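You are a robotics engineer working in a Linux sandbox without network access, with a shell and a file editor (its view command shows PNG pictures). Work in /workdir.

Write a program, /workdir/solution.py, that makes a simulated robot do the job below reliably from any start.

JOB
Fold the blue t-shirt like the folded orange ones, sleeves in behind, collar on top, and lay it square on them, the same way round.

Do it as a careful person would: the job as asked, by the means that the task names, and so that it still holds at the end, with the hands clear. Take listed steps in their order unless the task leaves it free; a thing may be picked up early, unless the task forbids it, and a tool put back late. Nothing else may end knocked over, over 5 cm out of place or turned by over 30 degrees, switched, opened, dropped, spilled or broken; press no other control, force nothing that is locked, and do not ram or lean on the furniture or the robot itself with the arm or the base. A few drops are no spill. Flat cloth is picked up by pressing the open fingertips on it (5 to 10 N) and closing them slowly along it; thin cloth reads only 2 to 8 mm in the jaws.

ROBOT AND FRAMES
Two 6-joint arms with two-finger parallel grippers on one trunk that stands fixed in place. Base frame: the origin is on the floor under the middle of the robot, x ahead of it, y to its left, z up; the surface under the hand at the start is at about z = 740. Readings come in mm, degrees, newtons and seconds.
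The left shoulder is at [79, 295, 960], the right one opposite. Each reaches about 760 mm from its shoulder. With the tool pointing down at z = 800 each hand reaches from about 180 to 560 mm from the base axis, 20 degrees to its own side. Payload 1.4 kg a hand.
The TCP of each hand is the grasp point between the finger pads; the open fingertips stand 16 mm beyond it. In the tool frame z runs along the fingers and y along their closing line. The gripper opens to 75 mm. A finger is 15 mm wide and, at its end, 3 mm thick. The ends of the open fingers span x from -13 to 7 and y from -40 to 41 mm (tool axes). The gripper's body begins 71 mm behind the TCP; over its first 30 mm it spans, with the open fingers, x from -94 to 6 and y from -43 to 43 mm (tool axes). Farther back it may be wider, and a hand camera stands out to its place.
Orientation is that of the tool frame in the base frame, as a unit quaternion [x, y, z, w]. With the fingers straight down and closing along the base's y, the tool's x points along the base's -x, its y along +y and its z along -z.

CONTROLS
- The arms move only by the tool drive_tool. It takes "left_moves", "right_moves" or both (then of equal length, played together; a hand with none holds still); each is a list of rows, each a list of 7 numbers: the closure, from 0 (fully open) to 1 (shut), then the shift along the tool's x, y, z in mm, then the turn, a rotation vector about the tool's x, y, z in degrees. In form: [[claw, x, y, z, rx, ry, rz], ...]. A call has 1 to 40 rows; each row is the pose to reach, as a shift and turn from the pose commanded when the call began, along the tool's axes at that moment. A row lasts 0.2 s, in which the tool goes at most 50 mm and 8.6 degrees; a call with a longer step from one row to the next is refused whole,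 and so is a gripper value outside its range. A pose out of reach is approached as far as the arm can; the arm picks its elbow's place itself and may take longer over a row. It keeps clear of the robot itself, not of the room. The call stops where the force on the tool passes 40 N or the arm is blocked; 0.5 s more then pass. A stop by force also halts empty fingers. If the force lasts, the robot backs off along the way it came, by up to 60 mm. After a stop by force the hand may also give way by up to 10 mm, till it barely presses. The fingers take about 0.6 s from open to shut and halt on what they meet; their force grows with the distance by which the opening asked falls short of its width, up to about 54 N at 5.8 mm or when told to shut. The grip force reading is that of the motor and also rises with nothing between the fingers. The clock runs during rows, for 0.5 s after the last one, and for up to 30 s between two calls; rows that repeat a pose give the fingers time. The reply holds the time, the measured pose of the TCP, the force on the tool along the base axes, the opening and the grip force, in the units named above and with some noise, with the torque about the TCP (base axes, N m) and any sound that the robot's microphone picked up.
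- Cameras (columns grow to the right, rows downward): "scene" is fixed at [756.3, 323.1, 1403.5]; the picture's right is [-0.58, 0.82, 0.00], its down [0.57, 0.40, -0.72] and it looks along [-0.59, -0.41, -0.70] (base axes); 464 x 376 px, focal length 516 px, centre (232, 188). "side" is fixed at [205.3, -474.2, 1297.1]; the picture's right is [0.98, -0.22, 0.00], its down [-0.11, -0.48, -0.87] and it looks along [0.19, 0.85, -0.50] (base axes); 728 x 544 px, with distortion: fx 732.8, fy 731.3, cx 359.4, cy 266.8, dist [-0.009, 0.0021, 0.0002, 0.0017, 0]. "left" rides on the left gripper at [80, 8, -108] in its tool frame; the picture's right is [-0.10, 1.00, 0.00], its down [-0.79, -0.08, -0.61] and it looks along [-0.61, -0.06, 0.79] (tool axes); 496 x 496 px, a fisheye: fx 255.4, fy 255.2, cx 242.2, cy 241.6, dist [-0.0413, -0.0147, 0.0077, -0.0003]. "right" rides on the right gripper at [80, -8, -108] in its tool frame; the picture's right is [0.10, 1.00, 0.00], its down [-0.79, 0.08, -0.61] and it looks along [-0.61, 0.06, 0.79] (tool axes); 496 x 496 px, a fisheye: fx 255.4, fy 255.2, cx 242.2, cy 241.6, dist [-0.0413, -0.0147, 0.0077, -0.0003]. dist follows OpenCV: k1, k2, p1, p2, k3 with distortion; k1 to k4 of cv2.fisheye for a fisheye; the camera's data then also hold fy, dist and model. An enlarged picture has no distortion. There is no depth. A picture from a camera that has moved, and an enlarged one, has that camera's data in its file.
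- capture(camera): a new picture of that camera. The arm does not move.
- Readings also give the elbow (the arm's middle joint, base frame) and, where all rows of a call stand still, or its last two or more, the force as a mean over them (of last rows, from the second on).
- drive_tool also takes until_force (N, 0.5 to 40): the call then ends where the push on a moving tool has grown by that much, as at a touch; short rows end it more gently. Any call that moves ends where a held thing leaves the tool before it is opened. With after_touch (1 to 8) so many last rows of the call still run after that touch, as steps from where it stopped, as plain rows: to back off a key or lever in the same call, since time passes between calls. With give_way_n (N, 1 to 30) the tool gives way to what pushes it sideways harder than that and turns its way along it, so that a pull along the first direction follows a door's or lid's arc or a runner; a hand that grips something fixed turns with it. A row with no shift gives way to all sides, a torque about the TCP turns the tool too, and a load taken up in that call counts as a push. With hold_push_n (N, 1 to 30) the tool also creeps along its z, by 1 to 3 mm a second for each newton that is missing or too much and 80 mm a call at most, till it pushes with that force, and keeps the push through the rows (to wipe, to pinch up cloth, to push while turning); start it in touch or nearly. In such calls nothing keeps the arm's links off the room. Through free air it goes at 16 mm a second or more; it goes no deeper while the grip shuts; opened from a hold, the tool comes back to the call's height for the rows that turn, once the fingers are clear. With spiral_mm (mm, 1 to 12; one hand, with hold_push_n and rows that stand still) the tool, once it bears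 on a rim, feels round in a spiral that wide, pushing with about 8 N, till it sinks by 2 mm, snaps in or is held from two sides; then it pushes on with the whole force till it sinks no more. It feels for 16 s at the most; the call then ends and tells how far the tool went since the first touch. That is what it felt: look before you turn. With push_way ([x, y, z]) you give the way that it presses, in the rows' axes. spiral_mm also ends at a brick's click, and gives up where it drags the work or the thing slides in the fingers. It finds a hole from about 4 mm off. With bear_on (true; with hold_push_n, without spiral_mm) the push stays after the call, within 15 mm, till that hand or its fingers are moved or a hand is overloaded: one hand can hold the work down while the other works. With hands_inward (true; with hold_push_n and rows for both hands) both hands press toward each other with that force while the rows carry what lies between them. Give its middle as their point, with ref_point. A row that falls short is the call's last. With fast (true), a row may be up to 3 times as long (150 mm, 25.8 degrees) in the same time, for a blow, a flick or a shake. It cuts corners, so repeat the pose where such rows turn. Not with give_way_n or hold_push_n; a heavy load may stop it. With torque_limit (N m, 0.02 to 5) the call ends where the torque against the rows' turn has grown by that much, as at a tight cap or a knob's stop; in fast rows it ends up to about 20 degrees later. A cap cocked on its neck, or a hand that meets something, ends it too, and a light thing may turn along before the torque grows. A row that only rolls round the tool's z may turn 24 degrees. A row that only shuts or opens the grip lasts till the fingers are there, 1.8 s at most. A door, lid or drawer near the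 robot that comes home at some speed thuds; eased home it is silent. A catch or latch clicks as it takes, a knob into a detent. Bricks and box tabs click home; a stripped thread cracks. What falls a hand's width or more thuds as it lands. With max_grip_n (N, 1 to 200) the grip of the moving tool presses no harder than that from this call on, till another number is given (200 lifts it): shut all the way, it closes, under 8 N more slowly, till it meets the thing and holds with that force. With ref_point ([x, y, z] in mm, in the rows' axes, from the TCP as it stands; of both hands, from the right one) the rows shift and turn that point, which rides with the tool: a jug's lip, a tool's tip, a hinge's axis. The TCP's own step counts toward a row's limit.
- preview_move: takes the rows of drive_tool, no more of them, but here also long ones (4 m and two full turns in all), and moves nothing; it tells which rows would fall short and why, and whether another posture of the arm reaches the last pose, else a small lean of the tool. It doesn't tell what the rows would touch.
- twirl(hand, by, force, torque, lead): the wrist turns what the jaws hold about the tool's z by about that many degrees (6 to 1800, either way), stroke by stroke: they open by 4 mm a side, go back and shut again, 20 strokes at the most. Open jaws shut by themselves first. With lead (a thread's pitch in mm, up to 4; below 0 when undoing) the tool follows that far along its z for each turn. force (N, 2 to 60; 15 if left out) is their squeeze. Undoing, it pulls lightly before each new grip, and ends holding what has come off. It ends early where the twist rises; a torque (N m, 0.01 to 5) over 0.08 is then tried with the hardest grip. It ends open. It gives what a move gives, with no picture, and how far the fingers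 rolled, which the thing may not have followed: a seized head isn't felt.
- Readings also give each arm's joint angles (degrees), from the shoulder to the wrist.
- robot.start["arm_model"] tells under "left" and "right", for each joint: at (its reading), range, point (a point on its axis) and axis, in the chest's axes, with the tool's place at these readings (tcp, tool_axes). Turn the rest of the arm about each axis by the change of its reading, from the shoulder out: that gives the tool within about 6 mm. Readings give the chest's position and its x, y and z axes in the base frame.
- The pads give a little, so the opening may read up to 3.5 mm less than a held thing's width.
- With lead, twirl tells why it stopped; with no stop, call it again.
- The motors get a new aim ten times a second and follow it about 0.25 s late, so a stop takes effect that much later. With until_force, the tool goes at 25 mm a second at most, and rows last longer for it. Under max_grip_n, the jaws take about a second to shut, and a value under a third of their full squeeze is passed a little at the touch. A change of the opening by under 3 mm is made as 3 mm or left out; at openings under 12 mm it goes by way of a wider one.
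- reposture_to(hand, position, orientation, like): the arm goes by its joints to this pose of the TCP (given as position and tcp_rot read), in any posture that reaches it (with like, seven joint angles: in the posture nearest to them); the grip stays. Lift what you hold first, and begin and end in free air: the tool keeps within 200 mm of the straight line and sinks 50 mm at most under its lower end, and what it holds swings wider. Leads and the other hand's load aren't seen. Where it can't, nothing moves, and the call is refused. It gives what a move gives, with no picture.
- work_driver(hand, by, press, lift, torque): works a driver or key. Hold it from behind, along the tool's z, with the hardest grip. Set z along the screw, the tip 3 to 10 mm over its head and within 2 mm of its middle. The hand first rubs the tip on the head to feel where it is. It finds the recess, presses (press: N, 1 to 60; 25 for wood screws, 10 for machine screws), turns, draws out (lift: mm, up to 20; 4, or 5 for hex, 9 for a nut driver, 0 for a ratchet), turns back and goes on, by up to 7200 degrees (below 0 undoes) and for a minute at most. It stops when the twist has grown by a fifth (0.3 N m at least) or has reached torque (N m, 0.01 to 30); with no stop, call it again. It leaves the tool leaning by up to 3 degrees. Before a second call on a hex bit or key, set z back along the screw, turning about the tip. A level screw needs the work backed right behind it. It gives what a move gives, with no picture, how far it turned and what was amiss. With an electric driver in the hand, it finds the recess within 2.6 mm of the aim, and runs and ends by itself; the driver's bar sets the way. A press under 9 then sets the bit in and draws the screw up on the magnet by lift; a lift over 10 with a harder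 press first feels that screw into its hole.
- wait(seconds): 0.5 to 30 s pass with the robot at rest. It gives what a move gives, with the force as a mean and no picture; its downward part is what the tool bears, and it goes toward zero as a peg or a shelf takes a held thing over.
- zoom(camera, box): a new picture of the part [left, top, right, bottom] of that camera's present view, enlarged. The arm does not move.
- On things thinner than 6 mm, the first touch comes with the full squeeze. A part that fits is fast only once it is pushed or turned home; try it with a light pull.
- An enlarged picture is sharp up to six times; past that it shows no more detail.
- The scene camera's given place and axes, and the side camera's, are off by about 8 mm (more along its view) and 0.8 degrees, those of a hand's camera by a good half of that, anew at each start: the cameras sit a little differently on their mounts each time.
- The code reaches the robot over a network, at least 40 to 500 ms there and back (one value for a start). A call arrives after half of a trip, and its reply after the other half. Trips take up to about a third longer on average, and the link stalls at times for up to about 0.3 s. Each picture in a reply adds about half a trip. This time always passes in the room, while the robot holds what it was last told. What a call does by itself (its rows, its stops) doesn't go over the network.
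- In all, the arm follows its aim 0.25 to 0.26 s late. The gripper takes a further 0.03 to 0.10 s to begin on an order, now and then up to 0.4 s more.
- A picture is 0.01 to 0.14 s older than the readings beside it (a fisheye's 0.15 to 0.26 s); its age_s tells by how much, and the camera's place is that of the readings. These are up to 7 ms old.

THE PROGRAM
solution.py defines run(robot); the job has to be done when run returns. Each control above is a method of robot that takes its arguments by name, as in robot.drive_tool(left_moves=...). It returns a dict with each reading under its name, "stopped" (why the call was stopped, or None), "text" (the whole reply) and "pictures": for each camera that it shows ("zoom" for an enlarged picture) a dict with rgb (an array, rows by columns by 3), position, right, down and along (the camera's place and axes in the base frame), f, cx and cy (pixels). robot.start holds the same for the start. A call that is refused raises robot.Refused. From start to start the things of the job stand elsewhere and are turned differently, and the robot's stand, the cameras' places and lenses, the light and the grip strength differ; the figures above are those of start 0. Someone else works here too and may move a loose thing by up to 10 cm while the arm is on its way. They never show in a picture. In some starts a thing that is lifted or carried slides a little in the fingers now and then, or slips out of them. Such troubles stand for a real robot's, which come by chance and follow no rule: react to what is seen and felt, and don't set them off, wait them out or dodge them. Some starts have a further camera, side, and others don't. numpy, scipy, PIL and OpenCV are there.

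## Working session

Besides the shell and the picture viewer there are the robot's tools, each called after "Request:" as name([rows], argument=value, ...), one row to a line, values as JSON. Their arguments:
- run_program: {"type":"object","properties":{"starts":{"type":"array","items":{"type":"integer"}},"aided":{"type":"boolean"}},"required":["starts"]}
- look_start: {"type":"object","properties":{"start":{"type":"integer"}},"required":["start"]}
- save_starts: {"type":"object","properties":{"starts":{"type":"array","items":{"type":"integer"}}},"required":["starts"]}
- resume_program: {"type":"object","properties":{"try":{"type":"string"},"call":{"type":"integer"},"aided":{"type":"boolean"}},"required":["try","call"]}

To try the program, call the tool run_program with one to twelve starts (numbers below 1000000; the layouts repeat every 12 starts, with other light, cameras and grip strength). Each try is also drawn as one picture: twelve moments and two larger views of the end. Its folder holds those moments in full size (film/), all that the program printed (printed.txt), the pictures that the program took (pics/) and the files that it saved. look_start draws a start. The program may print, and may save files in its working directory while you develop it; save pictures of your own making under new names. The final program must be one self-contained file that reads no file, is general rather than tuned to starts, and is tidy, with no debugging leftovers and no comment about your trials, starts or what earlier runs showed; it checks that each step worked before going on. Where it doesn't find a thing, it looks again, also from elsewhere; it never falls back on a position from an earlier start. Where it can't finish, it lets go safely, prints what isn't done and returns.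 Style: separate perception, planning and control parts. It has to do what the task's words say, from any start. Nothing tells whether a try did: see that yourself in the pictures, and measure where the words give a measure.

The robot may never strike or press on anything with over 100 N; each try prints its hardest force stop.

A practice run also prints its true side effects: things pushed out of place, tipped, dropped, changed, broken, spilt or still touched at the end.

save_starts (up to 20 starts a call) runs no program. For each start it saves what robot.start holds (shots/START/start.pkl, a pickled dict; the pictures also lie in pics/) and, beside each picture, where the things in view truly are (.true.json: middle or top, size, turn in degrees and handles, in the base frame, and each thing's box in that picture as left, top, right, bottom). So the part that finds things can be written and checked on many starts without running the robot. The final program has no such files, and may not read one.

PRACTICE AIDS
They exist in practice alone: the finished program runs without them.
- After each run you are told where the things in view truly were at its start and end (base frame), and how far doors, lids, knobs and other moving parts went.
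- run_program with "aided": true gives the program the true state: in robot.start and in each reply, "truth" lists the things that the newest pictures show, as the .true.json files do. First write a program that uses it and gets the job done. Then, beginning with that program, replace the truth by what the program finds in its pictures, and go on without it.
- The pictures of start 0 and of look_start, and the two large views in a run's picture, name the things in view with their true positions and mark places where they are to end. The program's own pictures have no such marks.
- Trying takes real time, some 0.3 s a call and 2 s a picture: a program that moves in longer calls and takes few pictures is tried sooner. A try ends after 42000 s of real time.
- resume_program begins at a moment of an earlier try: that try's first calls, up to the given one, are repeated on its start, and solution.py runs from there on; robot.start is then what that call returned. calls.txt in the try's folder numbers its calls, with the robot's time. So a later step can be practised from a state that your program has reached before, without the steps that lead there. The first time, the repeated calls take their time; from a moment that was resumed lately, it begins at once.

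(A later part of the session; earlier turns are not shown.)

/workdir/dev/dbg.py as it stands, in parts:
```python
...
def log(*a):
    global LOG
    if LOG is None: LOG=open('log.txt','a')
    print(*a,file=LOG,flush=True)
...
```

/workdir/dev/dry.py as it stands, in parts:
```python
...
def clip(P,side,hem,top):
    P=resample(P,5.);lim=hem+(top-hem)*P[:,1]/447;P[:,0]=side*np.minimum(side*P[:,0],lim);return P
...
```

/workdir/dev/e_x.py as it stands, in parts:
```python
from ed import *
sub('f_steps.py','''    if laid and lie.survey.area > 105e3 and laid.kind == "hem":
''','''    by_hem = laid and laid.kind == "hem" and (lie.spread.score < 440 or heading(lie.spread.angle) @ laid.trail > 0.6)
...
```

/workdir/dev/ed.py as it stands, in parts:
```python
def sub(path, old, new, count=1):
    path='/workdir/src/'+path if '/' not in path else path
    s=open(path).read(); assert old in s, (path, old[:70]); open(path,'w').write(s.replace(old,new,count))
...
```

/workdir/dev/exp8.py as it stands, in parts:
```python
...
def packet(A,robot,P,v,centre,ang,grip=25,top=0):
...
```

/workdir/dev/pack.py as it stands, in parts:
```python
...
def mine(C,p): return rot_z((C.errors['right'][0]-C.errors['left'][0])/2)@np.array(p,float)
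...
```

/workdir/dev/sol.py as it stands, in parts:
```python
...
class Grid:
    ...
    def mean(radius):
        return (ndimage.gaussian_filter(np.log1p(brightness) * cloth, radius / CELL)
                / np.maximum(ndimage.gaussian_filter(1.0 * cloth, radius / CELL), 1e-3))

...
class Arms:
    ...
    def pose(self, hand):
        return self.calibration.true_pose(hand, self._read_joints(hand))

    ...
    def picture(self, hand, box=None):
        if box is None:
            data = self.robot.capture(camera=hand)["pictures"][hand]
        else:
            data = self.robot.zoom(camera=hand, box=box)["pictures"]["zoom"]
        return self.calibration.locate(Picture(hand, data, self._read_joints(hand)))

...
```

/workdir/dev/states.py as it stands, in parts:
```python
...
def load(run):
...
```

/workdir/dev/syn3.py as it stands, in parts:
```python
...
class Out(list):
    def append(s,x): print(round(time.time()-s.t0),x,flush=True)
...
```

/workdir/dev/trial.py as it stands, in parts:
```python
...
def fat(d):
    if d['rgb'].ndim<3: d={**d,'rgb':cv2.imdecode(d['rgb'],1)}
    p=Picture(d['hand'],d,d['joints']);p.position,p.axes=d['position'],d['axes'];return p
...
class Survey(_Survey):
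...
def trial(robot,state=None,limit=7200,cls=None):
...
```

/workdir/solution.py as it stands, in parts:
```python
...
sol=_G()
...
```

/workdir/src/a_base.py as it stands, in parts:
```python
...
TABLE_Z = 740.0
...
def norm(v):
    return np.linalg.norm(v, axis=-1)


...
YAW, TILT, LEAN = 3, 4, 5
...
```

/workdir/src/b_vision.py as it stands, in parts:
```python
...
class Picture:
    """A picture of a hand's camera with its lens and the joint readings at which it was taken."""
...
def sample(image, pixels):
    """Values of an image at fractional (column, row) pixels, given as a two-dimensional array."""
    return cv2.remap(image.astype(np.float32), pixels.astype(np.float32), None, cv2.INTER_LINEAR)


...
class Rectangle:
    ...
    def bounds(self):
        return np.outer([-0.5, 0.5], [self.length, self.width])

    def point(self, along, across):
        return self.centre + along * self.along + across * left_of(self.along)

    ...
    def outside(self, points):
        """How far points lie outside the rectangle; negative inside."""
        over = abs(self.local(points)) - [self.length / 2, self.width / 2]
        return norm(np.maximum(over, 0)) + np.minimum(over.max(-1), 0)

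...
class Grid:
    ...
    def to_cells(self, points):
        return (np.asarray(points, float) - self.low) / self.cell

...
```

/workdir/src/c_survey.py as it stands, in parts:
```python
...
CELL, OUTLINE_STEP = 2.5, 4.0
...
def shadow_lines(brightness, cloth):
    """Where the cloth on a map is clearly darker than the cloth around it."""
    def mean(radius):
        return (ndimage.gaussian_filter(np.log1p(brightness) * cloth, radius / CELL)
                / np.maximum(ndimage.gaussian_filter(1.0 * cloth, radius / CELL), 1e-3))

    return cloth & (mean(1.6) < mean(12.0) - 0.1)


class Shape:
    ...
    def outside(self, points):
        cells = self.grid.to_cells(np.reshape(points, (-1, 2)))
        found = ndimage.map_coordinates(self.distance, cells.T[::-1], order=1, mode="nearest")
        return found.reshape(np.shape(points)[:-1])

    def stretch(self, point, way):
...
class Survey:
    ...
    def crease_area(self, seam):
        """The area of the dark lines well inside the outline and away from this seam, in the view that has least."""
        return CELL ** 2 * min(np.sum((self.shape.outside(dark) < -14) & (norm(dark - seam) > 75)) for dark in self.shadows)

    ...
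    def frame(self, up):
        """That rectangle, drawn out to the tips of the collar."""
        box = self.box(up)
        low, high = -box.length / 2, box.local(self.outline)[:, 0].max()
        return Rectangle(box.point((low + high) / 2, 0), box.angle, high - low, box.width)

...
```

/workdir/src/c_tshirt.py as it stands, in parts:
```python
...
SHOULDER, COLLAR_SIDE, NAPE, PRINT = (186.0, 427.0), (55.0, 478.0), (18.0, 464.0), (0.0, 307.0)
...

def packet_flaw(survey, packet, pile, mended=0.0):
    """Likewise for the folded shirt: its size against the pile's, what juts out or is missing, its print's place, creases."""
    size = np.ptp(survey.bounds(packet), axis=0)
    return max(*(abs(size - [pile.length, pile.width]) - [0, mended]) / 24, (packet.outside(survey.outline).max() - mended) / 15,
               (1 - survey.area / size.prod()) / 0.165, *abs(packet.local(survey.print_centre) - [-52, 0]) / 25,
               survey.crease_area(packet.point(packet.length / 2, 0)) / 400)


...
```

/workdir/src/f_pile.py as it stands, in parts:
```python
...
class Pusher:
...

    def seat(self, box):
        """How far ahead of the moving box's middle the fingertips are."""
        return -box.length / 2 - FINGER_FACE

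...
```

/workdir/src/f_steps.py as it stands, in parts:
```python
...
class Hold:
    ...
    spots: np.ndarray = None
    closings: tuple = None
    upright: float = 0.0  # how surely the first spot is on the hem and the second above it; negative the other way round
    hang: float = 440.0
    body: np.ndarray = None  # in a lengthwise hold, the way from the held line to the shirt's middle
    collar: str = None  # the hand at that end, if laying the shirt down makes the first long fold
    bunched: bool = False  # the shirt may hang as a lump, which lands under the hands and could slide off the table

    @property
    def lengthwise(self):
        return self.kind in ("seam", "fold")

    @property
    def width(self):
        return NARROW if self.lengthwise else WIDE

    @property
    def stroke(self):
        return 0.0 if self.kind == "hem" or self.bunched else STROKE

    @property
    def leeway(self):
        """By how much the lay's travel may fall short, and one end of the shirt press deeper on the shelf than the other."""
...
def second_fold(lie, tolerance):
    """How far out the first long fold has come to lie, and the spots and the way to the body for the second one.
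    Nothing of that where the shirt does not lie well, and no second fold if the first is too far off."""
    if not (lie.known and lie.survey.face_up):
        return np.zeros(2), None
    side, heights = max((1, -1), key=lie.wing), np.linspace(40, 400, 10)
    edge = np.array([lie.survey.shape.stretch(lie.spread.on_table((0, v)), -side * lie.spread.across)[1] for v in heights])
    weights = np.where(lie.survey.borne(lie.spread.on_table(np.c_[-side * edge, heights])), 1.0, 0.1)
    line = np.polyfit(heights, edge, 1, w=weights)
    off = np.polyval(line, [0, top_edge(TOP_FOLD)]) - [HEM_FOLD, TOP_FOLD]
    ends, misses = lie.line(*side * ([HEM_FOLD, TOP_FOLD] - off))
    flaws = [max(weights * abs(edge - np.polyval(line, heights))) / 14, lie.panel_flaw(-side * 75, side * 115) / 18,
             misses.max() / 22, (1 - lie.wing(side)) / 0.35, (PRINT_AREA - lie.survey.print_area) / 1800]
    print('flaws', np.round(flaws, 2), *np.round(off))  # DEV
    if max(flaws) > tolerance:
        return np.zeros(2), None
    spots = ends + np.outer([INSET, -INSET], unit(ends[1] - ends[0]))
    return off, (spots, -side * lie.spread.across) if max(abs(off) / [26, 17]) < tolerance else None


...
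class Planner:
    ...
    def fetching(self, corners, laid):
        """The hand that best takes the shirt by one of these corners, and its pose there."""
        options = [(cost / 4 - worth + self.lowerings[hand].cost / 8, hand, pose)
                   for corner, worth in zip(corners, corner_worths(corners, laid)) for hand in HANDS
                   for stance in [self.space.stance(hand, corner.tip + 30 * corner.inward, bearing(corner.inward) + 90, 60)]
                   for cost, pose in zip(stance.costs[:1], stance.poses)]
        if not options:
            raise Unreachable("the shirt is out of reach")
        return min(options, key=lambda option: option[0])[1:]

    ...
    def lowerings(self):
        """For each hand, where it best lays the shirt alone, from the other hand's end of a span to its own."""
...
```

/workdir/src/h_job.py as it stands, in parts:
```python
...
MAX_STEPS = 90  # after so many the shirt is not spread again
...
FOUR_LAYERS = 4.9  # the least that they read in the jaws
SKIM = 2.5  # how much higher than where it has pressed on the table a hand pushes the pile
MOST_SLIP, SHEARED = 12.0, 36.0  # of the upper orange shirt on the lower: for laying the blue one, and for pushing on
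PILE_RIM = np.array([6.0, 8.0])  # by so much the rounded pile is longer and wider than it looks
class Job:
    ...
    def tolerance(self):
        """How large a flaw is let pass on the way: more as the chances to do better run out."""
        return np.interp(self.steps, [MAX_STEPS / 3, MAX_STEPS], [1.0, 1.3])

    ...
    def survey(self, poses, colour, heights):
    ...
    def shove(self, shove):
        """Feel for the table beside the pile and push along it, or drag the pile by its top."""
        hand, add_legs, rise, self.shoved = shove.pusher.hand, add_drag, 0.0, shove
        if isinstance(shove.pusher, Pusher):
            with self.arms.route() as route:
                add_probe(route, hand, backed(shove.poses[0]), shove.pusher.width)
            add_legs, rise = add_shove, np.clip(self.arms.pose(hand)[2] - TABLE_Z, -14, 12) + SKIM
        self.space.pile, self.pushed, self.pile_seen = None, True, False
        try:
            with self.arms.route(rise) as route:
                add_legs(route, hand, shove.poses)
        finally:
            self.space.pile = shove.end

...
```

```bash
cd /workdir/dev; grep -n "mine=\|mine =\|^blue" trial.py | cut -c1-300; cat > col2.py <<'E'
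import pickle,numpy as np,cv2
o=sorted(pickle.load(open('/tmp/col0.pkl','rb'))+pickle.load(open('/tmp/col1.pkl','rb')),key=lambda r:r['f'])
T=[]
for r in [r for r in o if '050_' in r['f']][:48]:
    br=r['V'][0][0];m=r['V'][0][2]>.5
    a=np.clip(br/np.median(br[m])*400-270,0,255)
    d=sum(v[1] for v in r['V'])/np.maximum(sum(v[2] for v in r['V']),1)
    t=np.hstack([a,np.clip(d*2000,0,255)]).astype(np.uint8);t=cv2.resize(t,None,fx=2,fy=2)
    cv2.putText(t,r['f'].split('start')[1][:3]+' '+r['f'].split('look_')[1][:4],(2,12),0,.45,255);T.append(t)
cv2.imwrite('/tmp/c.png',np.vstack([np.hstack(T[i:i+4]) for i in range(0,len(T)-3,4)]))
E
python3 col2.py
```

```text
(no output)
```

View /tmp/c.png

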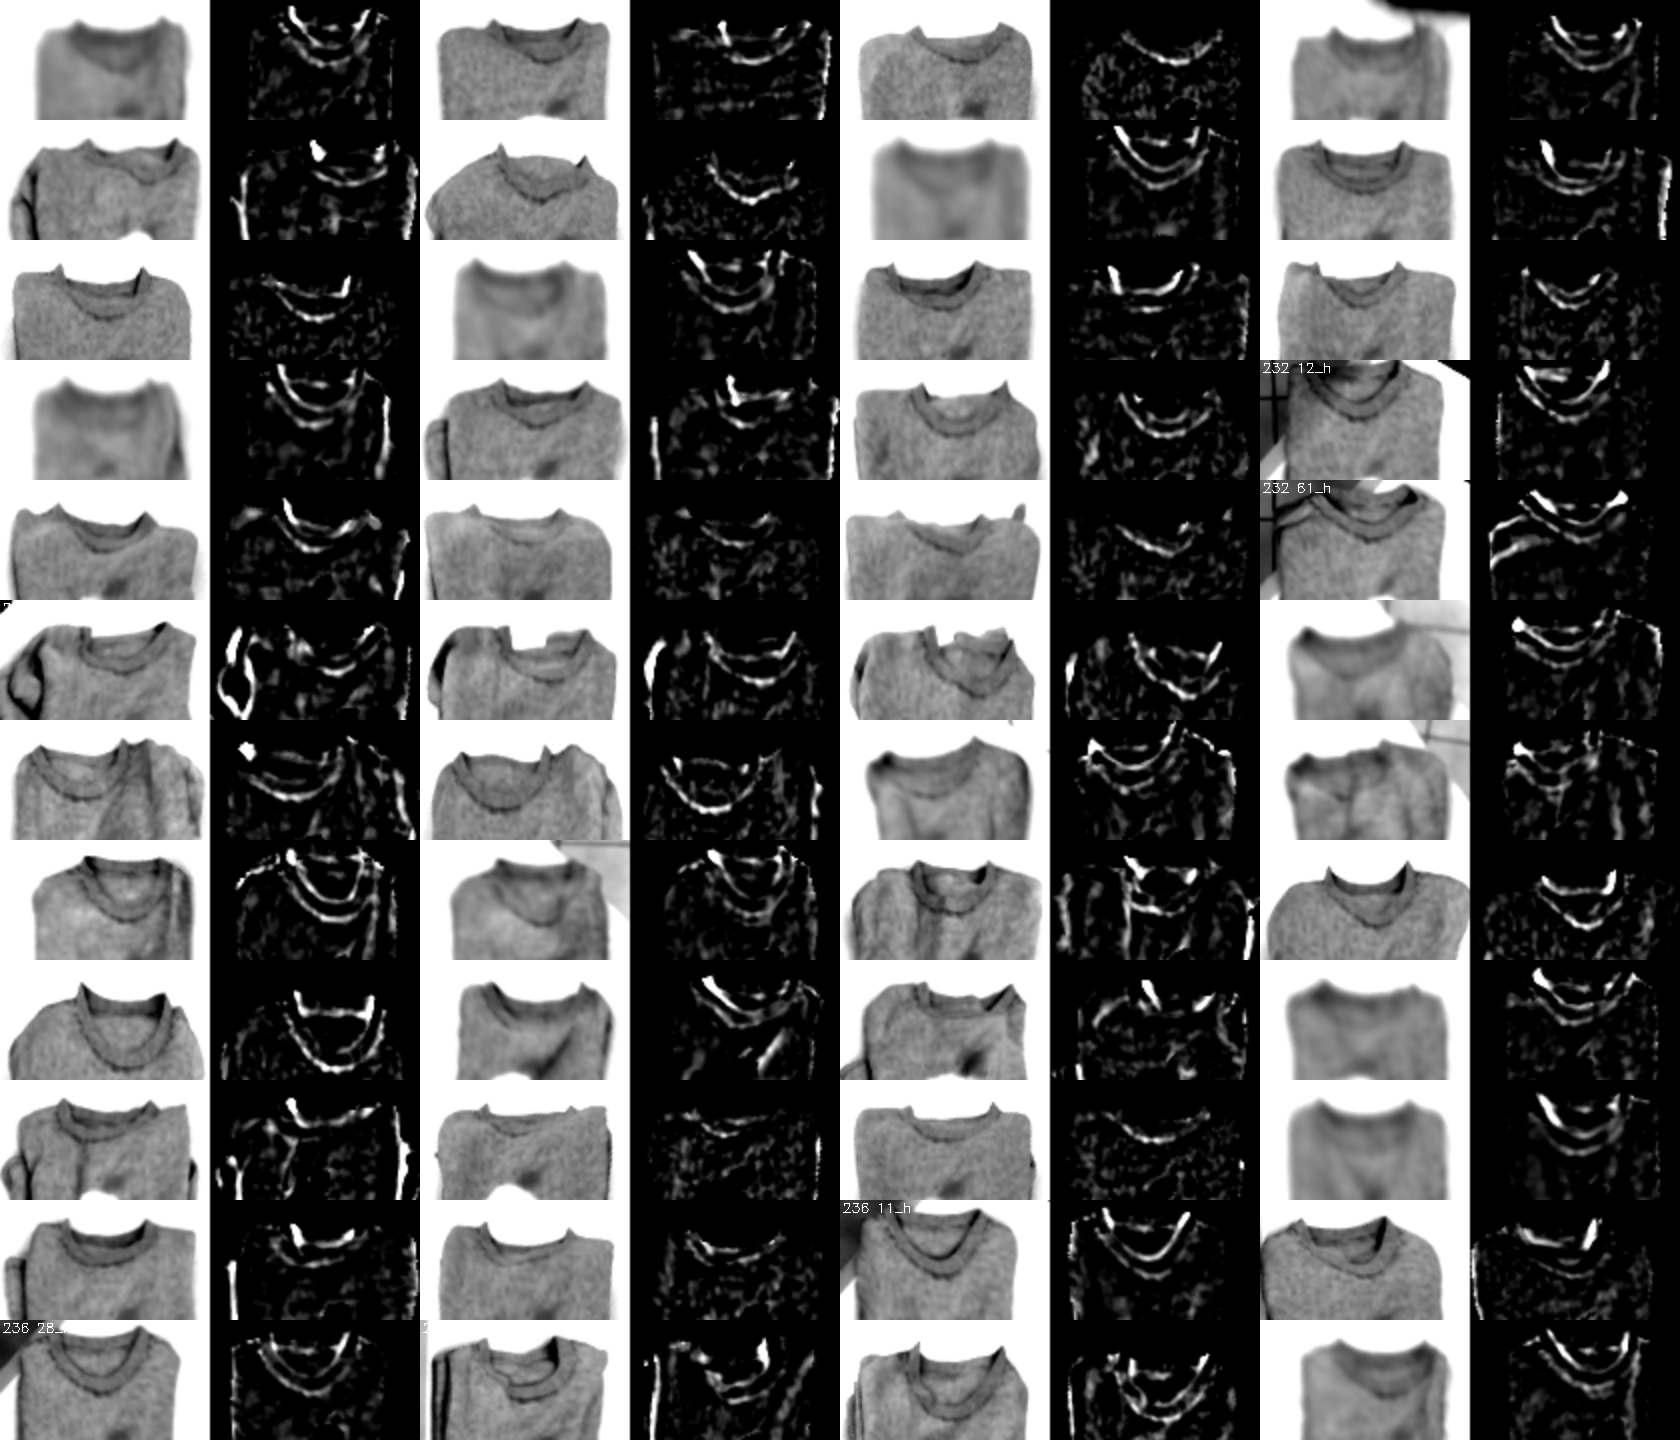

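```bash
cd /workdir/dev; cat > col3.py <<'E'
import pickle,numpy as np,cv2,itertools
from scipy import ndimage
o=sorted(pickle.load(open('/tmp/col0.pkl','rb'))+pickle.load(open('/tmp/col1.pkl','rb')),key=lambda r:(r['f'].split('look_')[0],int(r['f'].split('look_')[1].split('_')[0])))
def fit(r,clip=.06,half=55,sags=(15,25,35,50),soft=0,tilts=(0,)):
    d=np.clip(sum(v[1] for v in r['V'])/np.maximum(sum(v[2] for v in r['V']),1),0,clip)
    c,dep,sag,t,u=np.meshgrid(np.arange(-60,61,2.5),np.arange(20,96,2.5),sags,tilts,np.linspace(-1,1,31),indexing='ij')
    A=(20+dep-sag*u*u+t*u)/2.5;C=(130-c-half*u)/2.5
    s=ndimage.map_coordinates(d,[A,C],order=1).mean(-1)
    i=np.unravel_index(s.argmax(),s.shape)
    x=c[i][0]
    if soft: w=(s/s.max())**soft;x=(w*c[...,0]).sum()/w.sum()
    return x,s.max(),A[i],C[i]
def true(r):
    b=[t for t in r['truth'] or [] if 'neck' in t]
    if not b or '048_' not in r['f']: return None
    b=b[0];K=np.array(b['corners'])[:,:2];a=np.radians(r['box'][1]);return (np.array(b['neck'][:2])-K.mean(0))@[-np.sin(a),np.cos(a)]
if __name__=='__main__':
  R=[r for r in o if true(r) is not None];T=np.array([true(r) for r in R]);print(len(R),T.std())
  for clip,half,soft,tilts in itertools.product((.05,.1),(50,60),(0,4,8),((0,),(-8,0,8))):
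    X=np.array([fit(r,clip,half,soft=soft,tilts=tilts)[0]-r['bounds'][:,1].mean() for r in R]);e=X-T
    print(clip,half,soft,tilts,'rms %.1f max %.1f slope %.2f'%(np.sqrt((e**2).mean()),abs(e).max(),X@T/(T@T)))
E
time python3 col3.py
```

```text
53 9.90143669131549
0.05 50 0 (0,) rms 11.0 max 23.8 slope 0.66
0.05 50 0 (-8, 0, 8) rms 11.3 max 31.3 slope 0.71
0.05 50 4 (0,) rms 9.8 max 20.9 slope 0.46
0.05 50 4 (-8, 0, 8) rms 9.8 max 20.7 slope 0.46
0.05 50 8 (0,) rms 10.2 max 19.5 slope 0.64
0.05 50 8 (-8, 0, 8) rms 10.0 max 19.0 slope 0.67
0.05 60 0 (0,) rms 11.0 max 33.8 slope 0.69
0.05 60 0 (-8, 0, 8) rms 11.8 max 33.8 slope 0.75
0.05 60 4 (0,) rms 10.0 max 19.8 slope 0.39
0.05 60 4 (-8, 0, 8) rms 9.9 max 19.8 slope 0.39
0.05 60 8 (0,) rms 10.4 max 21.0 slope 0.62
0.05 60 8 (-8, 0, 8) rms 10.2 max 20.5 slope 0.63
0.1 50 0 (0,) rms 10.9 max 23.8 slope 0.57
0.1 50 0 (-8, 0, 8) rms 11.5 max 31.3 slope 0.69
0.1 50 4 (0,) rms 9.8 max 19.4 slope 0.50
0.1 50 4 (-8, 0, 8) rms 9.7 max 19.5 slope 0.51
0.1 50 8 (0,) rms 10.5 max 21.5 slope 0.62
0.1 50 8 (-8, 0, 8) rms 10.3 max 20.9 slope 0.65
0.1 60 0 (0,) rms 13.0 max 33.8 slope 0.68
0.1 60 0 (-8, 0, 8) rms 13.5 max 33.8 slope 0.68
0.1 60 4 (0,) rms 10.1 max 20.0 slope 0.43
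0.1 60 4 (-8, 0, 8) rms 10.1 max 19.7 slope 0.43
0.1 60 8 (0,) rms 11.4 max 23.8 slope 0.59
0.1 60 8 (-8, 0, 8) rms 11.1 max 22.4 slope 0.60
real	0m18.344s
user	0m15.060s
sys	0m3.420s
```

```bash
cd /workdir/dev; grep -n "def mine" -A5 *.py | cut -c1-250 | head -12; cat > col4.py <<'E'
from col3 import *
import trial,glob
from trial import *
cal={}
def tr(r):
    b=[t for t in r['truth'] or [] if 'neck' in t]
    if not b or '048_' not in r['f']: return None
    d=os.path.dirname(r['f'])
    if d not in cal: cal[d]=pickle.load(open(sorted(glob.glob(d+'/state_*'))[0],'rb'))['calibration']
    n=mine(cal[d],b[0]['neck'])[:2];K=np.array([mine(cal[d],k)[:2] for k in b[0]['corners']]);a=np.radians(r['box'][1]);l=np.array([-np.sin(a),np.cos(a)])
    return (n-r['box'][0])@l,(K.mean(0)-r['box'][0])@l
R=[r for r in o if tr(r) is not None];T=np.array([tr(r) for r in R])
for r,t in zip(R,T):
    print(r['f'][23:39],'true %5.0f rel %5.0f'%(t[0],t[0]-t[1]),'fit %5.0f soft %5.0f'%(fit(r,.06,55)[0],fit(r,.06,55,soft=10)[0]),'bmid %4.0f'%r['bounds'][:,1].mean(),'print %4.0f'%r['pr'][1],'s %.3f'%fit(r,.06,55)[1])
E
python3 col4.py
```

```text
kit.py:7:def mine(C,p): return rot_z((C.errors['right'][0]-C.errors['left'][0])/2)@np.array(p,float)
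kit.py-8-def pile_of(C,st):
kit.py-9-    c,yaw=PILES[st%12];return Rectangle(mine(C,c)[:2],yaw+90+bearing(mine(C,[1,0,0])),244,215)
kit.py-10-def load_cal(run):
kit.py-11-    C=pickle.load(open(f'/workdir/runs/{run}/cal.pkl','rb'))
kit.py-12-    if int(run[:3])<14: C.mounts={h:(s-[0,0,16],l) for h,(s,l) in C.mounts.items()}
--
pack.py:26:def mine(C,p): return rot_z((C.errors['right'][0]-C.errors['left'][0])/2)@np.array(p,float)
pack.py-27-'''
pack.py-28-names=lambda t:{n.name for n in ast.parse(t).body if hasattr(n,'name')}|{x.id for n in ast.parse(t).body if isinstance(n,ast.Assign) for y in n.targets for x in ast.walk(y) if isinstance(x,ast.Name)}
pack.py-29-print('clashes',names(sol)&names(dbg+glue+tr))
pack.py-30-open('/workdir/solution.py','w').write(sol+'\n\n'+dbg+glue+tr+f'\ndef run(robot): trial(robot,limit={int(sys.argv[1])})\n')
180/look_10_halv true    19 rel     4 fit    -5 soft    -6 bmid    0 print   -1 s 0.052
180/look_11_stac true    -2 rel     3 fit    -8 soft    -4 bmid   -1 print   -2 s 0.038
180/look_15_insp true    -9 rel    -3 fit    -2 soft    -3 bmid    1 print    2 s 0.052
180/look_17_insp true   -27 rel   -22 fit   -20 soft   -18 bmid   -3 print   -0 s 0.047
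181/look_17_halv true    17 rel     7 fit    -8 soft    -9 bmid    3 print   -4 s 0.039
181/look_18_stac true   -20 rel   -11 fit   -10 soft   -15 bmid    3 print  -13 s 0.035
181/look_29_halv true    11 rel    -2 fit    -5 soft    -6 bmid    0 print    5 s 0.041
181/look_30_stac true    -7 rel    -8 fit     5 soft     3 bmid   -4 print    8 s 0.041
181/look_34_insp true   -12 rel    -6 fit     5 soft     4 bmid   -0 print    8 s 0.041
182/look_08_halv true     4 rel     6 fit     0 soft    -2 bmid    4 print   -1 s 0.040
182/look_09_stac true    -5 rel    -2 fit     0 soft     0 bmid   -1 print   -7 s 0.037
182/look_13_insp true    -1 rel    -3 fit   -12 soft   -11 bmid    1 print   -4 s 0.046
185/look_20_halv true    -8 rel   -10 fit    -5 soft    -7 bmid  -12 print    5 s 0.046
185/look_45_halv true    20 rel    10 fit     8 soft     5 bmid    1 print    3 s 0.039
185/look_46_stac true     6 rel     4 fit    10 soft     4 bmid    1 print    6 s 0.040
185/look_56_insp true     3 rel    -2 fit    -5 soft     1 bmid   -4 print    3 s 0.043
188/look_21_halv true    12 rel     4 fit    18 soft    19 bmid    5 print   16 s 0.044
188/look_22_halv true    -1 rel     1 fit    20 soft    23 bmid    2 print   20 s 0.041
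188/look_23_stac true   -18 rel   -11 fit    10 soft    11 bmid    4 print   15 s 0.028
188/look_41_insp true   -11 rel    -7 fit     0 soft     1 bmid   -2 print   16 s 0.047
191/look_17_halv true    21 rel     7 fit     0 soft     0 bmid    3 print    6 s 0.040
191/look_18_stac true    17 rel    11 fit    12 soft    13 bmid   -6 print    8 s 0.033
191/look_26_insp true     8 rel     9 fit     5 soft     8 bmid   -8 print   10 s 0.038
191/look_28_insp true     7 rel     5 fit     8 soft     6 bmid   -3 print    7 s 0.046
191/look_46_halv true    22 rel    16 fit     8 soft     7 bmid    0 print    7 s 0.044
191/look_47_stac true     6 rel     6 fit     5 soft     5 bmid   -1 print    6 s 0.046
191/look_51_insp true     1 rel     9 fit    12 soft    12 bmid   -2 print    9 s 0.041
191/look_53_insp true     4 rel    10 fit     8 soft     7 bmid   -3 print    9 s 0.042
191/look_55_insp true     2 rel     4 fit     5 soft     1 bmid   -6 print   13 s 0.032
196/look_08_halv true   -17 rel     6 fit    10 soft    15 bmid    1 print    2 s 0.040
196/look_09_stac true     4 rel    13 fit     0 soft    10 bmid   -0 print   -0 s 0.026
196/look_15_insp true     1 rel    -1 fit   -12 soft   -14 bmid   -2 print    0 s 0.041
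196/look_17_insp true    -5 rel   -12 fit   -15 soft    -4 bmid   -6 print    2 s 0.031
196/look_19_insp true   -10 rel   -14 fit    10 soft     3 bmid   -6 print    2 s 0.040
197/look_17_halv true     8 rel    -1 fit    -5 soft    -7 bmid    8 print   -6 s 0.040
197/look_18_halv true     8 rel    -0 fit    -5 soft    -8 bmid    4 print   -5 s 0.036
197/look_19_stac true     3 rel     7 fit    10 soft     8 bmid   -5 print   -3 s 0.043
197/look_27_insp true     9 rel     5 fit    15 soft    17 bmid   -4 print    9 s 0.051
197/look_72_halv true    16 rel    11 fit    -2 soft    -5 bmid   -5 print   -6 s 0.046
197/look_73_stac true    17 rel    24 fit     2 soft     6 bmid   -8 print   -2 s 0.035
197/look_85_insp true    13 rel    18 fit     8 soft    10 bmid    0 print   -1 s 0.040
200/look_14_halv true   -24 rel   -25 fit    -2 soft    -4 bmid   -1 print  -10 s 0.037
200/look_15_stac true   -25 rel   -15 fit    -5 soft    -8 bmid    1 print  -11 s 0.035
200/look_29_insp true   -26 rel   -20 fit   -10 soft   -18 bmid    2 print   -8 s 0.036
208/look_08_halv true   -20 rel     5 fit     2 soft     7 bmid   -2 print    7 s 0.044
208/look_09_stac true   -21 rel    -3 fit   -20 soft   -13 bmid   11 print   -6 s 0.034
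208/look_23_halv true   -18 rel     2 fit    10 soft    13 bmid    6 print    6 s 0.044
208/look_30_halv true   -28 rel   -10 fit     2 soft     3 bmid    4 print    2 s 0.043
208/look_31_stac true     6 rel    16 fit    40 soft    32 bmid    0 print   -1 s 0.044
208/look_43_insp true    12 rel    14 fit    20 soft    11 bmid   -3 print    7 s 0.039
209/look_17_halv true     7 rel    -3 fit   -10 soft    -8 bmid    3 print    4 s 0.039
209/look_18_stac true    -1 rel     4 fit     5 soft    -0 bmid   -0 print    4 s 0.039
209/look_28_insp true   -21 rel   -15 fit   -10 soft   -10 bmid   -0 print    2 s 0.047
```

```bash
cd /workdir/dev; cat > col5.py <<'E'
from col3 import *
last=None;line=''
for r in o:
    if '048_' in r['f']: continue
    d=r['f'][23:26]
    if d!=last: print(line);line=d
    last=d
    line+=(' | ' if r['k']=='halve' else ' ')+r['k'][0]+'%.0f/%.0f'%(fit(r,.08,55,soft=12,tilts=(-8,0,8))[0]-r['bounds'][:,1].mean(),r['pr'][1])
print(line)
E
python3 col5.py
```

```text
216 | h-23/-14 s-36/-17 i-19/-15
217 | h-13/-11 s-7/-4 i1/3 i9/-8
218 | h-13/-9 s-9/-11 i-4/-6
219 | h-18/-13 | h-1/7 | h-11/-4 s-17/-15 i6/-4
220 | h6/4 s-43/-14 i-29/-12 i-25/-9 i-35/-10 | h-6/-21 | h-8/-2 | h-8/-3 | h-8/-3
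221 | h-0/-0 | h-14/-4 | h-7/-1 s-6/-5 i-18/-12
222 | h-8/-17 s27/-16 | h-5/-9 s2/-13 i16/-6 i34/-3 i41/-2 | h12/4 s-6/-1
223 | h-23/-20 s-10/-16 i-16/-10
224 | h19/2 s15/6 i-10/-2
225 | h-9/-4 s4/4 i6/4
226 | h-8/-15 s-7/-14 i-9/-5
227 | h-8/-7 s-12/-6 i-7/-9 i-6/-7 i-17/-6 | h-6/2 s-23/-14 i-3/0 i2/0 i0/-1 | h-5/-2 s-14/-1 i-17/-3 i-24/-8 i2/-7 | h-14/-1 s-1/-5 i-5/2
228 | h-18/-18 s-20/-18 i-23/-16
229 | h-22/-17 s-42/-30 i-24/-46 | h-10/-2 s-0/-2 i-5/-2
230 | h2/-0 s13/1 i8/6
231 | h-7/11 s-31/-5 i-14/-1
232 | h18/10 s-16/9 i-9/8 i-10/9 | h-4/-11 s-16/-22 i-28/-15 i-33/-19
233 | h13/19 s33/23 i31/34 | h24/24 | h21/29 | h-26/-26 | h-24/-26 s-3/-17 i-2/-11 i-25/-18
234 | h-13/13 s-37/-6 | h-9/14 s-19/12 i11/14 i-2/12
235 | h-15/-6 s-14/-10 i-0/-7
236 | h12/1 s14/5 | h11/-6 s2/-3 i-4/-7
237 | h-23/-27 | h14/7 s13/13 i-2/2 i-5/4 | h-13/-1 s-10/1 i-15/-3
238 | h2/7 s15/7 i-2/2
239 | h-1/3 s4/-0 i6/1
```

```bash
cd /workdir/dev; sed -n 92,120p trial.py | cut -c1-420; sed -n 1,25p pack.py | cut -c1-200; cd ..; python3 - <<'E'
import re,glob
for f in sorted(glob.glob('/workdir/runs/04[89]_*/log.txt')+glob.glob('/workdir/runs/050_*/log.txt')):
    t=open(f).read();S=re.findall(r'>> STEP (\w+)',t);w=sum(.4 if s in('stack','restore') else 1 for s in S);real=int(re.findall(r'real=\d+/(\d+)',t)[-1])
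    if len(S)>40: print(f[14:26],len(S),round(w),real,round(real/w))
E
grep -n "def stance" -A32 src/d_plan.py; grep -n "def add_touch" -A22 src/e_legs.py
```

```text
    def step(s,*a):
        if not a or name=='spread': s.store(name)
        s.step=name;said('STEP',name,'call',s.robot.n,'t',s.arms.reply['time_s']);return getattr(Job,name)(s,*a)
    step.__name__=name;setattr(Trial,name,step)
for n in ('fetch','spread','tuck','halve','stack','inspect','restore'): stepper(n)
class Timeout(BaseException): pass
def trial(robot,state=None,limit=7200,cls=None):
    robot=Spy(robot)
    if state: robot.start={**robot.start,'pictures':pickle.load(open('/workdir/shots/0/start.pkl','rb'))['pictures']}
    job=(cls or Trial)(robot);sol.print=lambda *a:said('PRINT',*a);t0=time.time();store=job.store
    def timed(name):
        store(name)
        if time.time()-t0>limit*(1 if len(glob.glob(os.getcwd().split('_start')[0]+'_start*/done.txt'))<10 else .7) and name in('spread','fetch'): raise Timeout
    job.store=timed
    try:
        if state:
            d=pickle.load(open(f'/workdir/runs/{state}.pkl','rb'));job.calibration=job.arms.calibration=job.space.calibration=d.pop('calibration')
            job.arms.aims,job.arms.row,job.space.pile,first=(d.pop(k) for k in('aims','row','pile','next'));job.__dict__.update(d);job.laid=job.laid if hasattr(job.laid,'ends') else None;job.pile_home=job.pile_home or job.space.pile;job.planner=Planner(job.space,job.pile_home);robot.n=int(state.split('state_')[1][:3])
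            job.go_on(getattr(job,first))
        else: job.do()
        said('DONE',job.undone,job.pile_astray)
    except Timeout: said('TIMEOUT')
    except Exception: said('FAILED',traceback.format_exc())
    open('done.txt','w');said('END',robot.truth);print(open('log.txt').read().count('STEP'),'steps',[l for l in open('log.txt') if l.startswith('>> ') and l[3:7] in('DONE','TIME','FAIL')])
_rows=sol.Route.rows
def rows(s):
    try: return _rows(s)
    except Unreachable:
        least,P=s._bend();m=s.space.margins(P);m[~np.array(s.slack).any((1,2))]=9;k,j=np.unravel_index(m.argmin(),m.shape)
"one self-contained file: the job plus the trial logging. pack.py limit"
import re,sys,ast
sol=open('/workdir/dev/sol.py').read()
dbg=open('/workdir/dev/dbg.py').read().split('def draw(')[0].replace("sys.path.insert(0,'/workdir/dev')\n",'')
dbg=dbg.replace('print(*a,file','_print(*a,file')
tr=open('/workdir/dev/trial.py').read()
tr=re.sub(r'from dbg import \*\nimport sol,glob\nfrom sol import \*\nfrom kit import mine\n','',tr)
tr=tr.replace("limit*(1 if len(glob.glob(os.getcwd().split('_start')[0]+'_start*/done.txt'))<10 else .7)","limit")
tr=tr.replace("def said(*a): log('>>',*a)","SAID=[]\ndef said(*a): log('>>',*a);SAID.append(' '.join(map(str,a)))")
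old="print(open('log.txt').read().count('STEP'),'steps',[l for l in open('log.txt') if l.startswith('>> ') and l[3:7] in('DONE','TIME','FAIL')])"
assert old in tr
tr=tr.replace(old,"_print(sum(l.startswith('STEP') for l in SAID),'steps',[l for l in SAID if l[:4] in('DONE','TIME','FAIL')])")
tr='\n'.join(l for l in tr.split('\n') if not l.startswith('    if state: robot.start'))
tr=re.sub(r'        if state:\n.*?        else: job.do\(\)','        job.do()',tr,flags=re.S)
tr=tr.replace("        said('DONE',job.undone","        Job.set_down(job);said('DONE',job.undone")
glue='''
_print=print
class _G:
    def __getattr__(s,k): return globals()[k]
    def __setattr__(s,k,v): globals()[k]=v
sol=_G()
import types
_m=sys.modules['sol']=types.ModuleType('sol')
for _k,_c in list(globals().items()):
    if isinstance(_c,type) and _c.__module__==_G.__module__ and _c is not _G: _c.__module__='sol';setattr(_m,_k,_c)
048_start185 52 47 9865 209
048_start191 49 40 9515 238
048_start196 41 36 9172 253
048_start197 57 47 9226 197
048_start208 46 39 7423 188
049_start220 75 68 10506 155
049_start222 72 67 10543 157
049_start227 68 57 10808 191
050_start232 59 45 8428 189
050_start233 80 73 11408 157
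050_start236 45 35 8031 227
050_start237 43 37 7254 196
119:    def stance(self, hand, place, closing, play, wish=None, slide=(0.0, 0.0), tilt=0.0):
120-        """The ways to pinch at `place`, closing within `play` of `closing`; those near the yaw `wish` and `tilt` cost less."""
121-        turns = np.arange(-play, play + 1, 10.0 if play > 15 else 5.0)
122-        senses, turns, tilts = (a.ravel() for a in np.meshgrid([-90, 90], turns, np.arange(-15 if tilt else 0, 46, 5.0)))
123-        ground = self.ground(place)
124-        poses = sloping(hand, at_height(place, ground), natural_yaw(hand, place, closing + senses + turns), 0, 0)
125-        poses[:, TILT] = tilts
126-        (free, balls), (pressed, pressed_balls) = self.room(hand, poses), self.room(hand, poses, PINCH_FORCE)
127-        finger = (norm(slide) or OPENING / 2) * heading(poses[:, YAW] + 90)  # a hand slides so that one finger stays put
128-        fingertips = place - slide + np.multiply.outer([1, -1], finger)
129-        least = np.minimum(np.minimum(free, pressed).min(-1), -self.calibration.table.outside(fingertips).max(0) / 2)
130-        if any(slide):
131-            least = np.minimum(least, self.room(hand, poses - np.r_[slide, 0, 0, 0, 0])[0].min(-1))
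132-        if self.pile and not ground:
133-            least = np.minimum(least, (self.pile.outside(balls[:, -2:]).min(-1) - 14) / 2)
134-        costs = abs(tilts - tilt) / 45 + (turns / (play + 10)) ** 2 + np.maximum(6 - least, 0) / 4
135-        if wish is not None:
136-            costs += np.clip(abs(wrap(poses[:, YAW] - wish)) - play, 0, 70) / 40
137-        good = np.nonzero(least > 1.5)[0]
138-        good = good[np.argsort(costs[good])[:140]]
139-        return Stance(poses[good], costs[good], np.stack([balls[good], pressed_balls[good]], 1))
140-
141-    def together(self, places, closings, play, wishes=(None, None), slide=(0.0, 0.0), tilts=(0.0, 0.0)):
142-        """The cost and the poses of the best way for both hands to pinch at once; no poses if there is none."""
143-        left, right = (self.stance(*asked, play, wish, slide, tilt)
144-                       for *asked, wish, tilt in zip(HANDS, places, closings, wishes, tilts))
145-        crossed = places[0][1] < places[1][1] - 100
146-        gaps = arms_gap(left.balls[:, None], right.balls).min(-1) - 16 * crossed
147-        costs = np.where(gaps > 13 + self.caution, left.costs[:, None] + right.costs + np.maximum(25 - gaps, 0) / 12, np.inf)
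148-        if not np.isfinite(costs).any():
149-            return np.inf, None
150-        i, j = np.unravel_index(costs.argmin(), costs.shape)
151-        return costs[i, j], {"left": left.poses[i], "right": right.poses[j]}
104:def add_touch(route, poses, width, hover=100.0):
105-    """Down onto the cloth with open jaws, and press."""
106-    route.jaws(poses, width)
107-    route.move({hand: lifted(pose, hover) for hand, pose in poses.items()}, QUICK)
108-    route.move({hand: lifted(pose, 30) for hand, pose in poses.items()}, BRISK)
109-    route.move(poses, CREEP, exact=True)
110-    for share in (0.5, 1.0):
111-        route.jaws(poses, width, share * PINCH_FORCE)
112-        route.pause(1)
113-
114-
115-def add_pinch(route, poses, width, slide=(0.0, 0.0)):
116-    """Press and shut, sliding by `slide` to end at the poses. A hand that the other arm reaches over comes in low."""
117-    slide = np.r_[slide, 0, 0, 0, 0]
118-    starts = {hand: pose - slide for hand, pose in poses.items()}
119-    if len(poses) > 1 and arms_gap(*(route.space.room(hand, starts[hand])[1] for hand in HANDS)) < 45:
120-        near, far = sorted(HANDS, key=lambda hand: poses[hand][0])
121-        aside = starts[near] + [-10, 120 * SIDE[near], 0, 0, 0, 0]
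122-        route.jaws(HANDS, width)
123-        route.move({near: lifted(aside, 130), far: lifted(starts[far], 150)}, QUICK)
124-        route.move({near: lifted(aside, 60), far: lifted(starts[far], 90)}, BRISK)
125-        add_touch(route, starts, width, 45.0)
126-    else:
```

```bash
cd /workdir/dev; cp sol.py sol050.py; grep -n "class Grid" -A26 ../src/b_vision.py; grep -n "def point" -A3 ../src/a_base.py; grep -n "shadow" *.py ../src/*.py | grep -v "^sol\|^e_" | cut -c1-160; cat ed.py; ls ../runs/050_start233/state_0[456]*; grep -n "trial(" ../runs/04[5-7]*/solution.py | tail -2 | cut -c1-400
```

```text
295:class Grid:
296-    """A map of the table from above: columns run along x, rows along y."""
297-
298-    def __init__(self, low, high, cell):
299-        self.low, self.cell = np.array(low, float), cell
300-        columns, rows = np.ceil((np.array(high) - self.low) / cell).astype(int)
301-        self.shape = (rows, columns)
302-        self.points = self.to_world(np.stack(np.meshgrid(np.arange(columns), np.arange(rows)), -1))
303-
304-    def to_world(self, cells):
305-        return self.low + self.cell * np.asarray(cells, float)
306-
307-    def to_cells(self, points):
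308-        return (np.asarray(points, float) - self.low) / self.cell
309-
310-    def pixels(self, picture, z):
311-        return picture.project(np.dstack([self.points, np.full(self.shape, z)]))
312-
313-    def warp(self, picture, image, z):
314-        return sample(image, self.pixels(picture, z))
dry.py:5:    S=Survey.__new__(Survey);S.grid=g=Grid(P.mean(0)-450,P.mean(0)+450,CELL);S.cut_off=False;S.shadows=[np.array([[0.,0.]])]
syn.py:8:    S._describe(filled(g,poly)&(table.outside(g.points)<20),norm(g.points-pr)<46 if pr is not None else g.points[...,0]>1e6);S.shadows=[np.zeros((0,2))
../src/c_survey.py:26:def shadow_lines(brightness, cloth):
../src/c_survey.py:72:        self.shadows, margin = [], 50 if colour is Picture.blue else 0
../src/c_survey.py:85:            self.shadows.append(grid.points[shadow_lines(sample(picture.brightness, pixels), plain)])
../src/c_survey.py:124:        return CELL ** 2 * min(np.sum((self.shape.outside(dark) < -14) & (norm(dark - seam) > 75)) for dark in self.shadows)
def sub(path, old, new, count=1):
    path='/workdir/src/'+path if '/' not in path else path
    s=open(path).read(); assert old in s, (path, old[:70]); open(path,'w').write(s.replace(old,new,count))
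def cut(path, start, end, new):
    path='/workdir/src/'+path if '/' not in path else path
    s=open(path).read(); a=s.index(start); b=s.index(end,a) if end else len(s); open(path,'w').write(s[:a]+new+s[b:])
../runs/050_start233/state_052_spread.pkl
../runs/050_start233/state_068_spread.pkl
```

```bash
cd /workdir/dev; grep -n "def point" -A3 ../src/*.py; cat > e_z1.py <<'E'
from ed import *
sub('b_vision.py','''    def pixels(self, picture, z):
''','''    def read(self, values, points):
        cells = self.to_cells(np.reshape(points, (-1, 2)))
        return ndimage.map_coordinates(values, cells.T[::-1], order=1, mode="nearest").reshape(np.shape(points)[:-1])

    def pixels(self, picture, z):
''')
sub('c_survey.py','''        cells = self.grid.to_cells(np.reshape(points, (-1, 2)))
        found = ndimage.map_coordinates(self.distance, cells.T[::-1], order=1, mode="nearest")
        return found.reshape(np.shape(points)[:-1])
''','''        return self.grid.read(self.distance, points)
''')
sub('c_survey.py','''def shadow_lines(brightness, cloth):
    """Where the cloth on a map is clearly darker than the cloth around it."""''','''def darkness(brightness, cloth):
    """By what share the cloth on a map is darker than the cloth around it."""''')
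sub('c_survey.py','return cloth & (mean(1.6) < mean(12.0) - 0.1)','return cloth * (mean(12.0) - mean(1.6))')
sub('c_survey.py','self.shadows.append(grid.points[shadow_lines(sample(picture.brightness, pixels), plain)])','self.shadows.append(darkness(sample(picture.brightness, pixels), plain))')
sub('c_survey.py','''        return CELL ** 2 * min(np.sum((self.shape.outside(dark) < -14) & (norm(dark - seam) > 75)) for dark in self.shadows)
''','''        inside = (self.shape.distance < -14) & (norm(self.grid.points - seam) > 75)
        return CELL ** 2 * min(np.sum(inside & (shadow > 0.1)) for shadow in self.shadows)
''')
sub('c_tshirt.py','''def packet_flaw(survey, packet, pile, mended=0.0):
    """Likewise for the folded shirt: its size against the pile's, what juts out or is missing, its print's place, creases."""
''','''def collar_offset(survey, packet):
    """How far the collar is beside the middle of the folded shirt; its seam shows as a dark arc."""
    left, depth, sag, skew, u = np.meshgrid(np.arange(-60, 61, CELL), np.arange(20, 96, CELL), [15, 25, 35, 50], [-8, 0, 8],
                                            np.linspace(-1, 1, 31))
    arcs = packet.point((packet.length / 2 - depth + sag * u ** 2 + skew * u)[..., None], (left + COLLAR_SIDE[0] * u)[..., None])
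    shades = survey.grid.read(np.clip(np.mean(survey.shadows, 0), 1e-4, 0.08), arcs).mean(-1)
    return abs(np.average(left[..., 0], weights=(shades / shades.max()) ** 12) - survey.bounds(packet)[:, 1].mean())


def packet_flaw(survey, packet, pile, mended=0.0):
    """How far the folded shirt is from neat: its size against the pile's, what juts out or is missing, the places of its
    print and collar, and creases."""
''')
sub('c_tshirt.py','''               survey.crease_area(packet.point''','''               collar_offset(survey, packet) / (26 + mended), survey.crease_area(packet.point''')
sub('f_steps.py','''        """The hand that best takes the shirt by one of these corners, and its pose there."""
        options = [(cost / 4 - worth + self.lowerings[hand].cost / 8, hand, pose)
''','''        """The hand that best takes the shirt by one of these corners, and its pose there. Fingers that slope much would
        slide off the pile."""
        options = [(cost / 4 - worth + self.lowerings[hand].cost / 8 + 3 * (pose[TILT] > 35 and pose[2] > TABLE_Z + 20), hand, pose)
''')
sub('h_job.py','''np.clip(self.arms.pose(hand)[2] - TABLE_Z, -14, 12) + SKIM
''','''np.clip(self.arms.pose(hand)[2] - TABLE_Z, -14, 12) + shove.pusher.skim
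''')
sub('h_job.py','''SKIM = 2.5  # how much higher than where it has pressed on the table a hand pushes the pile
''','')
sub('f_pile.py','''    def seat(self, box):
        """How far ahead''','''    @property
    def skim(self):
        """How much higher than where it has pressed on the table the hand pushes; a tip that leads could catch there."""
        return 2.5 + max(self.lean - 18, 0) / 5

    def seat(self, box):
        """How far ahead''')
sub('h_job.py','np.interp(self.steps, [MAX_STEPS / 3, MAX_STEPS], [1.0, 1.3])','np.interp(self.steps, [30, 90], [1.0, 1.3])')
sub('h_job.py','more as the chances to do better run out','more as the job draws on')
sub('f_steps.py',"""    print('flaws', np.round(flaws, 2), *np.round(off))  # DEV
""",'')
E
python3 e_z1.py; python3 build.py; grep -n "TILT" ../src/a_base.py | head -3; cat > col6.py <<'E'
import sys;sys.path.insert(0,'/workdir/dev')
import trial,glob,time
from trial import *
import sol050
for d in sorted(glob.glob('/workdir/runs/050_*')):
    f=sorted(glob.glob(d+'/look_*_inspect_blue.pkl'),key=lambda s:int(s.split('look_')[1].split('_')[0]))[-1]
    L=pickle.load(open(f,'rb'));P=[fat(p) for p in L['pictures']];S=sol.Survey(P,L['table'],Picture.blue,L['heights']);b=S.frame(S.centre-S.print_centre)
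    sol050.Picture=Picture;O=sol050.Survey(P,L['table'],Picture.blue,L['heights']);t=time.time();c=sol.collar_offset(S,b)
    print(d[-3:],round(c),round(time.time()-t,2),S.crease_area(b.point(b.length/2,0)),O.crease_area(b.point(b.length/2,0)),round(sol050.packet_flaw(O,b,L['pile']),2),round(sol.packet_flaw(S,b,L['pile']),2))
E
cd /tmp && python3 /workdir/dev/col6.py
```

```text
../src/b_vision.py:191:    def point(self, along, across):
../src/b_vision.py-192-        return self.centre + along * self.along + across * left_of(self.along)
../src/b_vision.py-193-
../src/b_vision.py-194-    def local(self, points):
92:YAW, TILT, LEAN = 3, 4, 5
100:    return rot_z(pose[..., YAW]) @ rot_x(pose[..., LEAN]) @ rot_y(-pose[..., TILT]) @ TOOL_DOWN
228 23 0.06 0.0 0.0 0.63 0.89
229 5 0.04 68.75 68.75 0.65 0.65
230 8 0.04 0.0 0.0 0.64 0.64
231 15 0.04 31.25 31.25 0.86 0.86
232 33 0.06 337.5 337.5 0.96 1.28
233 25 0.04 543.75 543.75 1.36 1.36
234 2 0.04 0.0 0.0 0.69 0.69
235 0 0.04 0.0 0.0 0.69 0.69
236 4 0.04 156.25 156.25 0.89 0.89
237 15 0.03 0.0 0.0 0.69 0.69
238 2 0.04 43.75 43.75 0.41 0.41
239 6 0.04 0.0 0.0 0.94 0.94
```

```bash
cd /workdir; cp solution.py dev/packed050.py; cat > solution.py <<'E'
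import sys;sys.path.insert(0,'/workdir/dev')
from trial import *
def run(robot): trial(robot,state='050_start233/state_052_spread',limit=10)
E
sed -n 50,56p runs/050_start233/calls.txt | cut -c1-100; grep -n "STEP" runs/050_start233/log.txt | sed -n 3p
```

```text
50 92.5 s drive_tool
51 92.7 s preview_move
52 97.1 s drive_tool
53 97.3 s preview_move
54 99.9 s drive_tool
55 100.1 s capture
56 100.6 s zoom
61:>> STEP spread call 52 t 97.1
```

Request:
resume_program(try="050_start233", call=52, aided=true)

```text
start 233: the program ran to its end; ended at 143 s after 14 calls; force stops 0; side effects: ct pile was pushed out of place; picture: runs/051_start233/film.png
truly, at the start (base frame, mm): blue t-shirt middle [392.0, 265.0, 766.0], its own corners (two of the hem, then the upper outer ends) [[383.0, 206.0, 746.0], [357.0, 253.0, 742.0], [425.0, 256.0, 741.0], [266.0, 339.0, 747.0]], the middle of its top edge [380.0, 319.0, 742.0], 20% lying open; folded orange t-shirt middle [611.0, 74.0, 771.0], turned -58.0 degrees; folded orange t-shirt middle [609.0, 73.0, 750.0], turned -61.0 degrees
truly, at the end (base frame, mm): blue t-shirt middle [392.0, 265.0, 766.0], its own corners (two of the hem, then the upper outer ends) [[383.0, 206.0, 746.0], [357.0, 253.0, 742.0], [425.0, 256.0, 741.0], [266.0, 339.0, 747.0]], the middle of its top edge [380.0, 319.0, 742.0], 20% lying open; folded orange t-shirt middle [653.0, -56.0, 771.0], turned -62.0 degrees; folded orange t-shirt middle [650.0, -56.0, 750.0], turned -65.0 degrees
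1 steps ['>> TIMEOUT\n']
```

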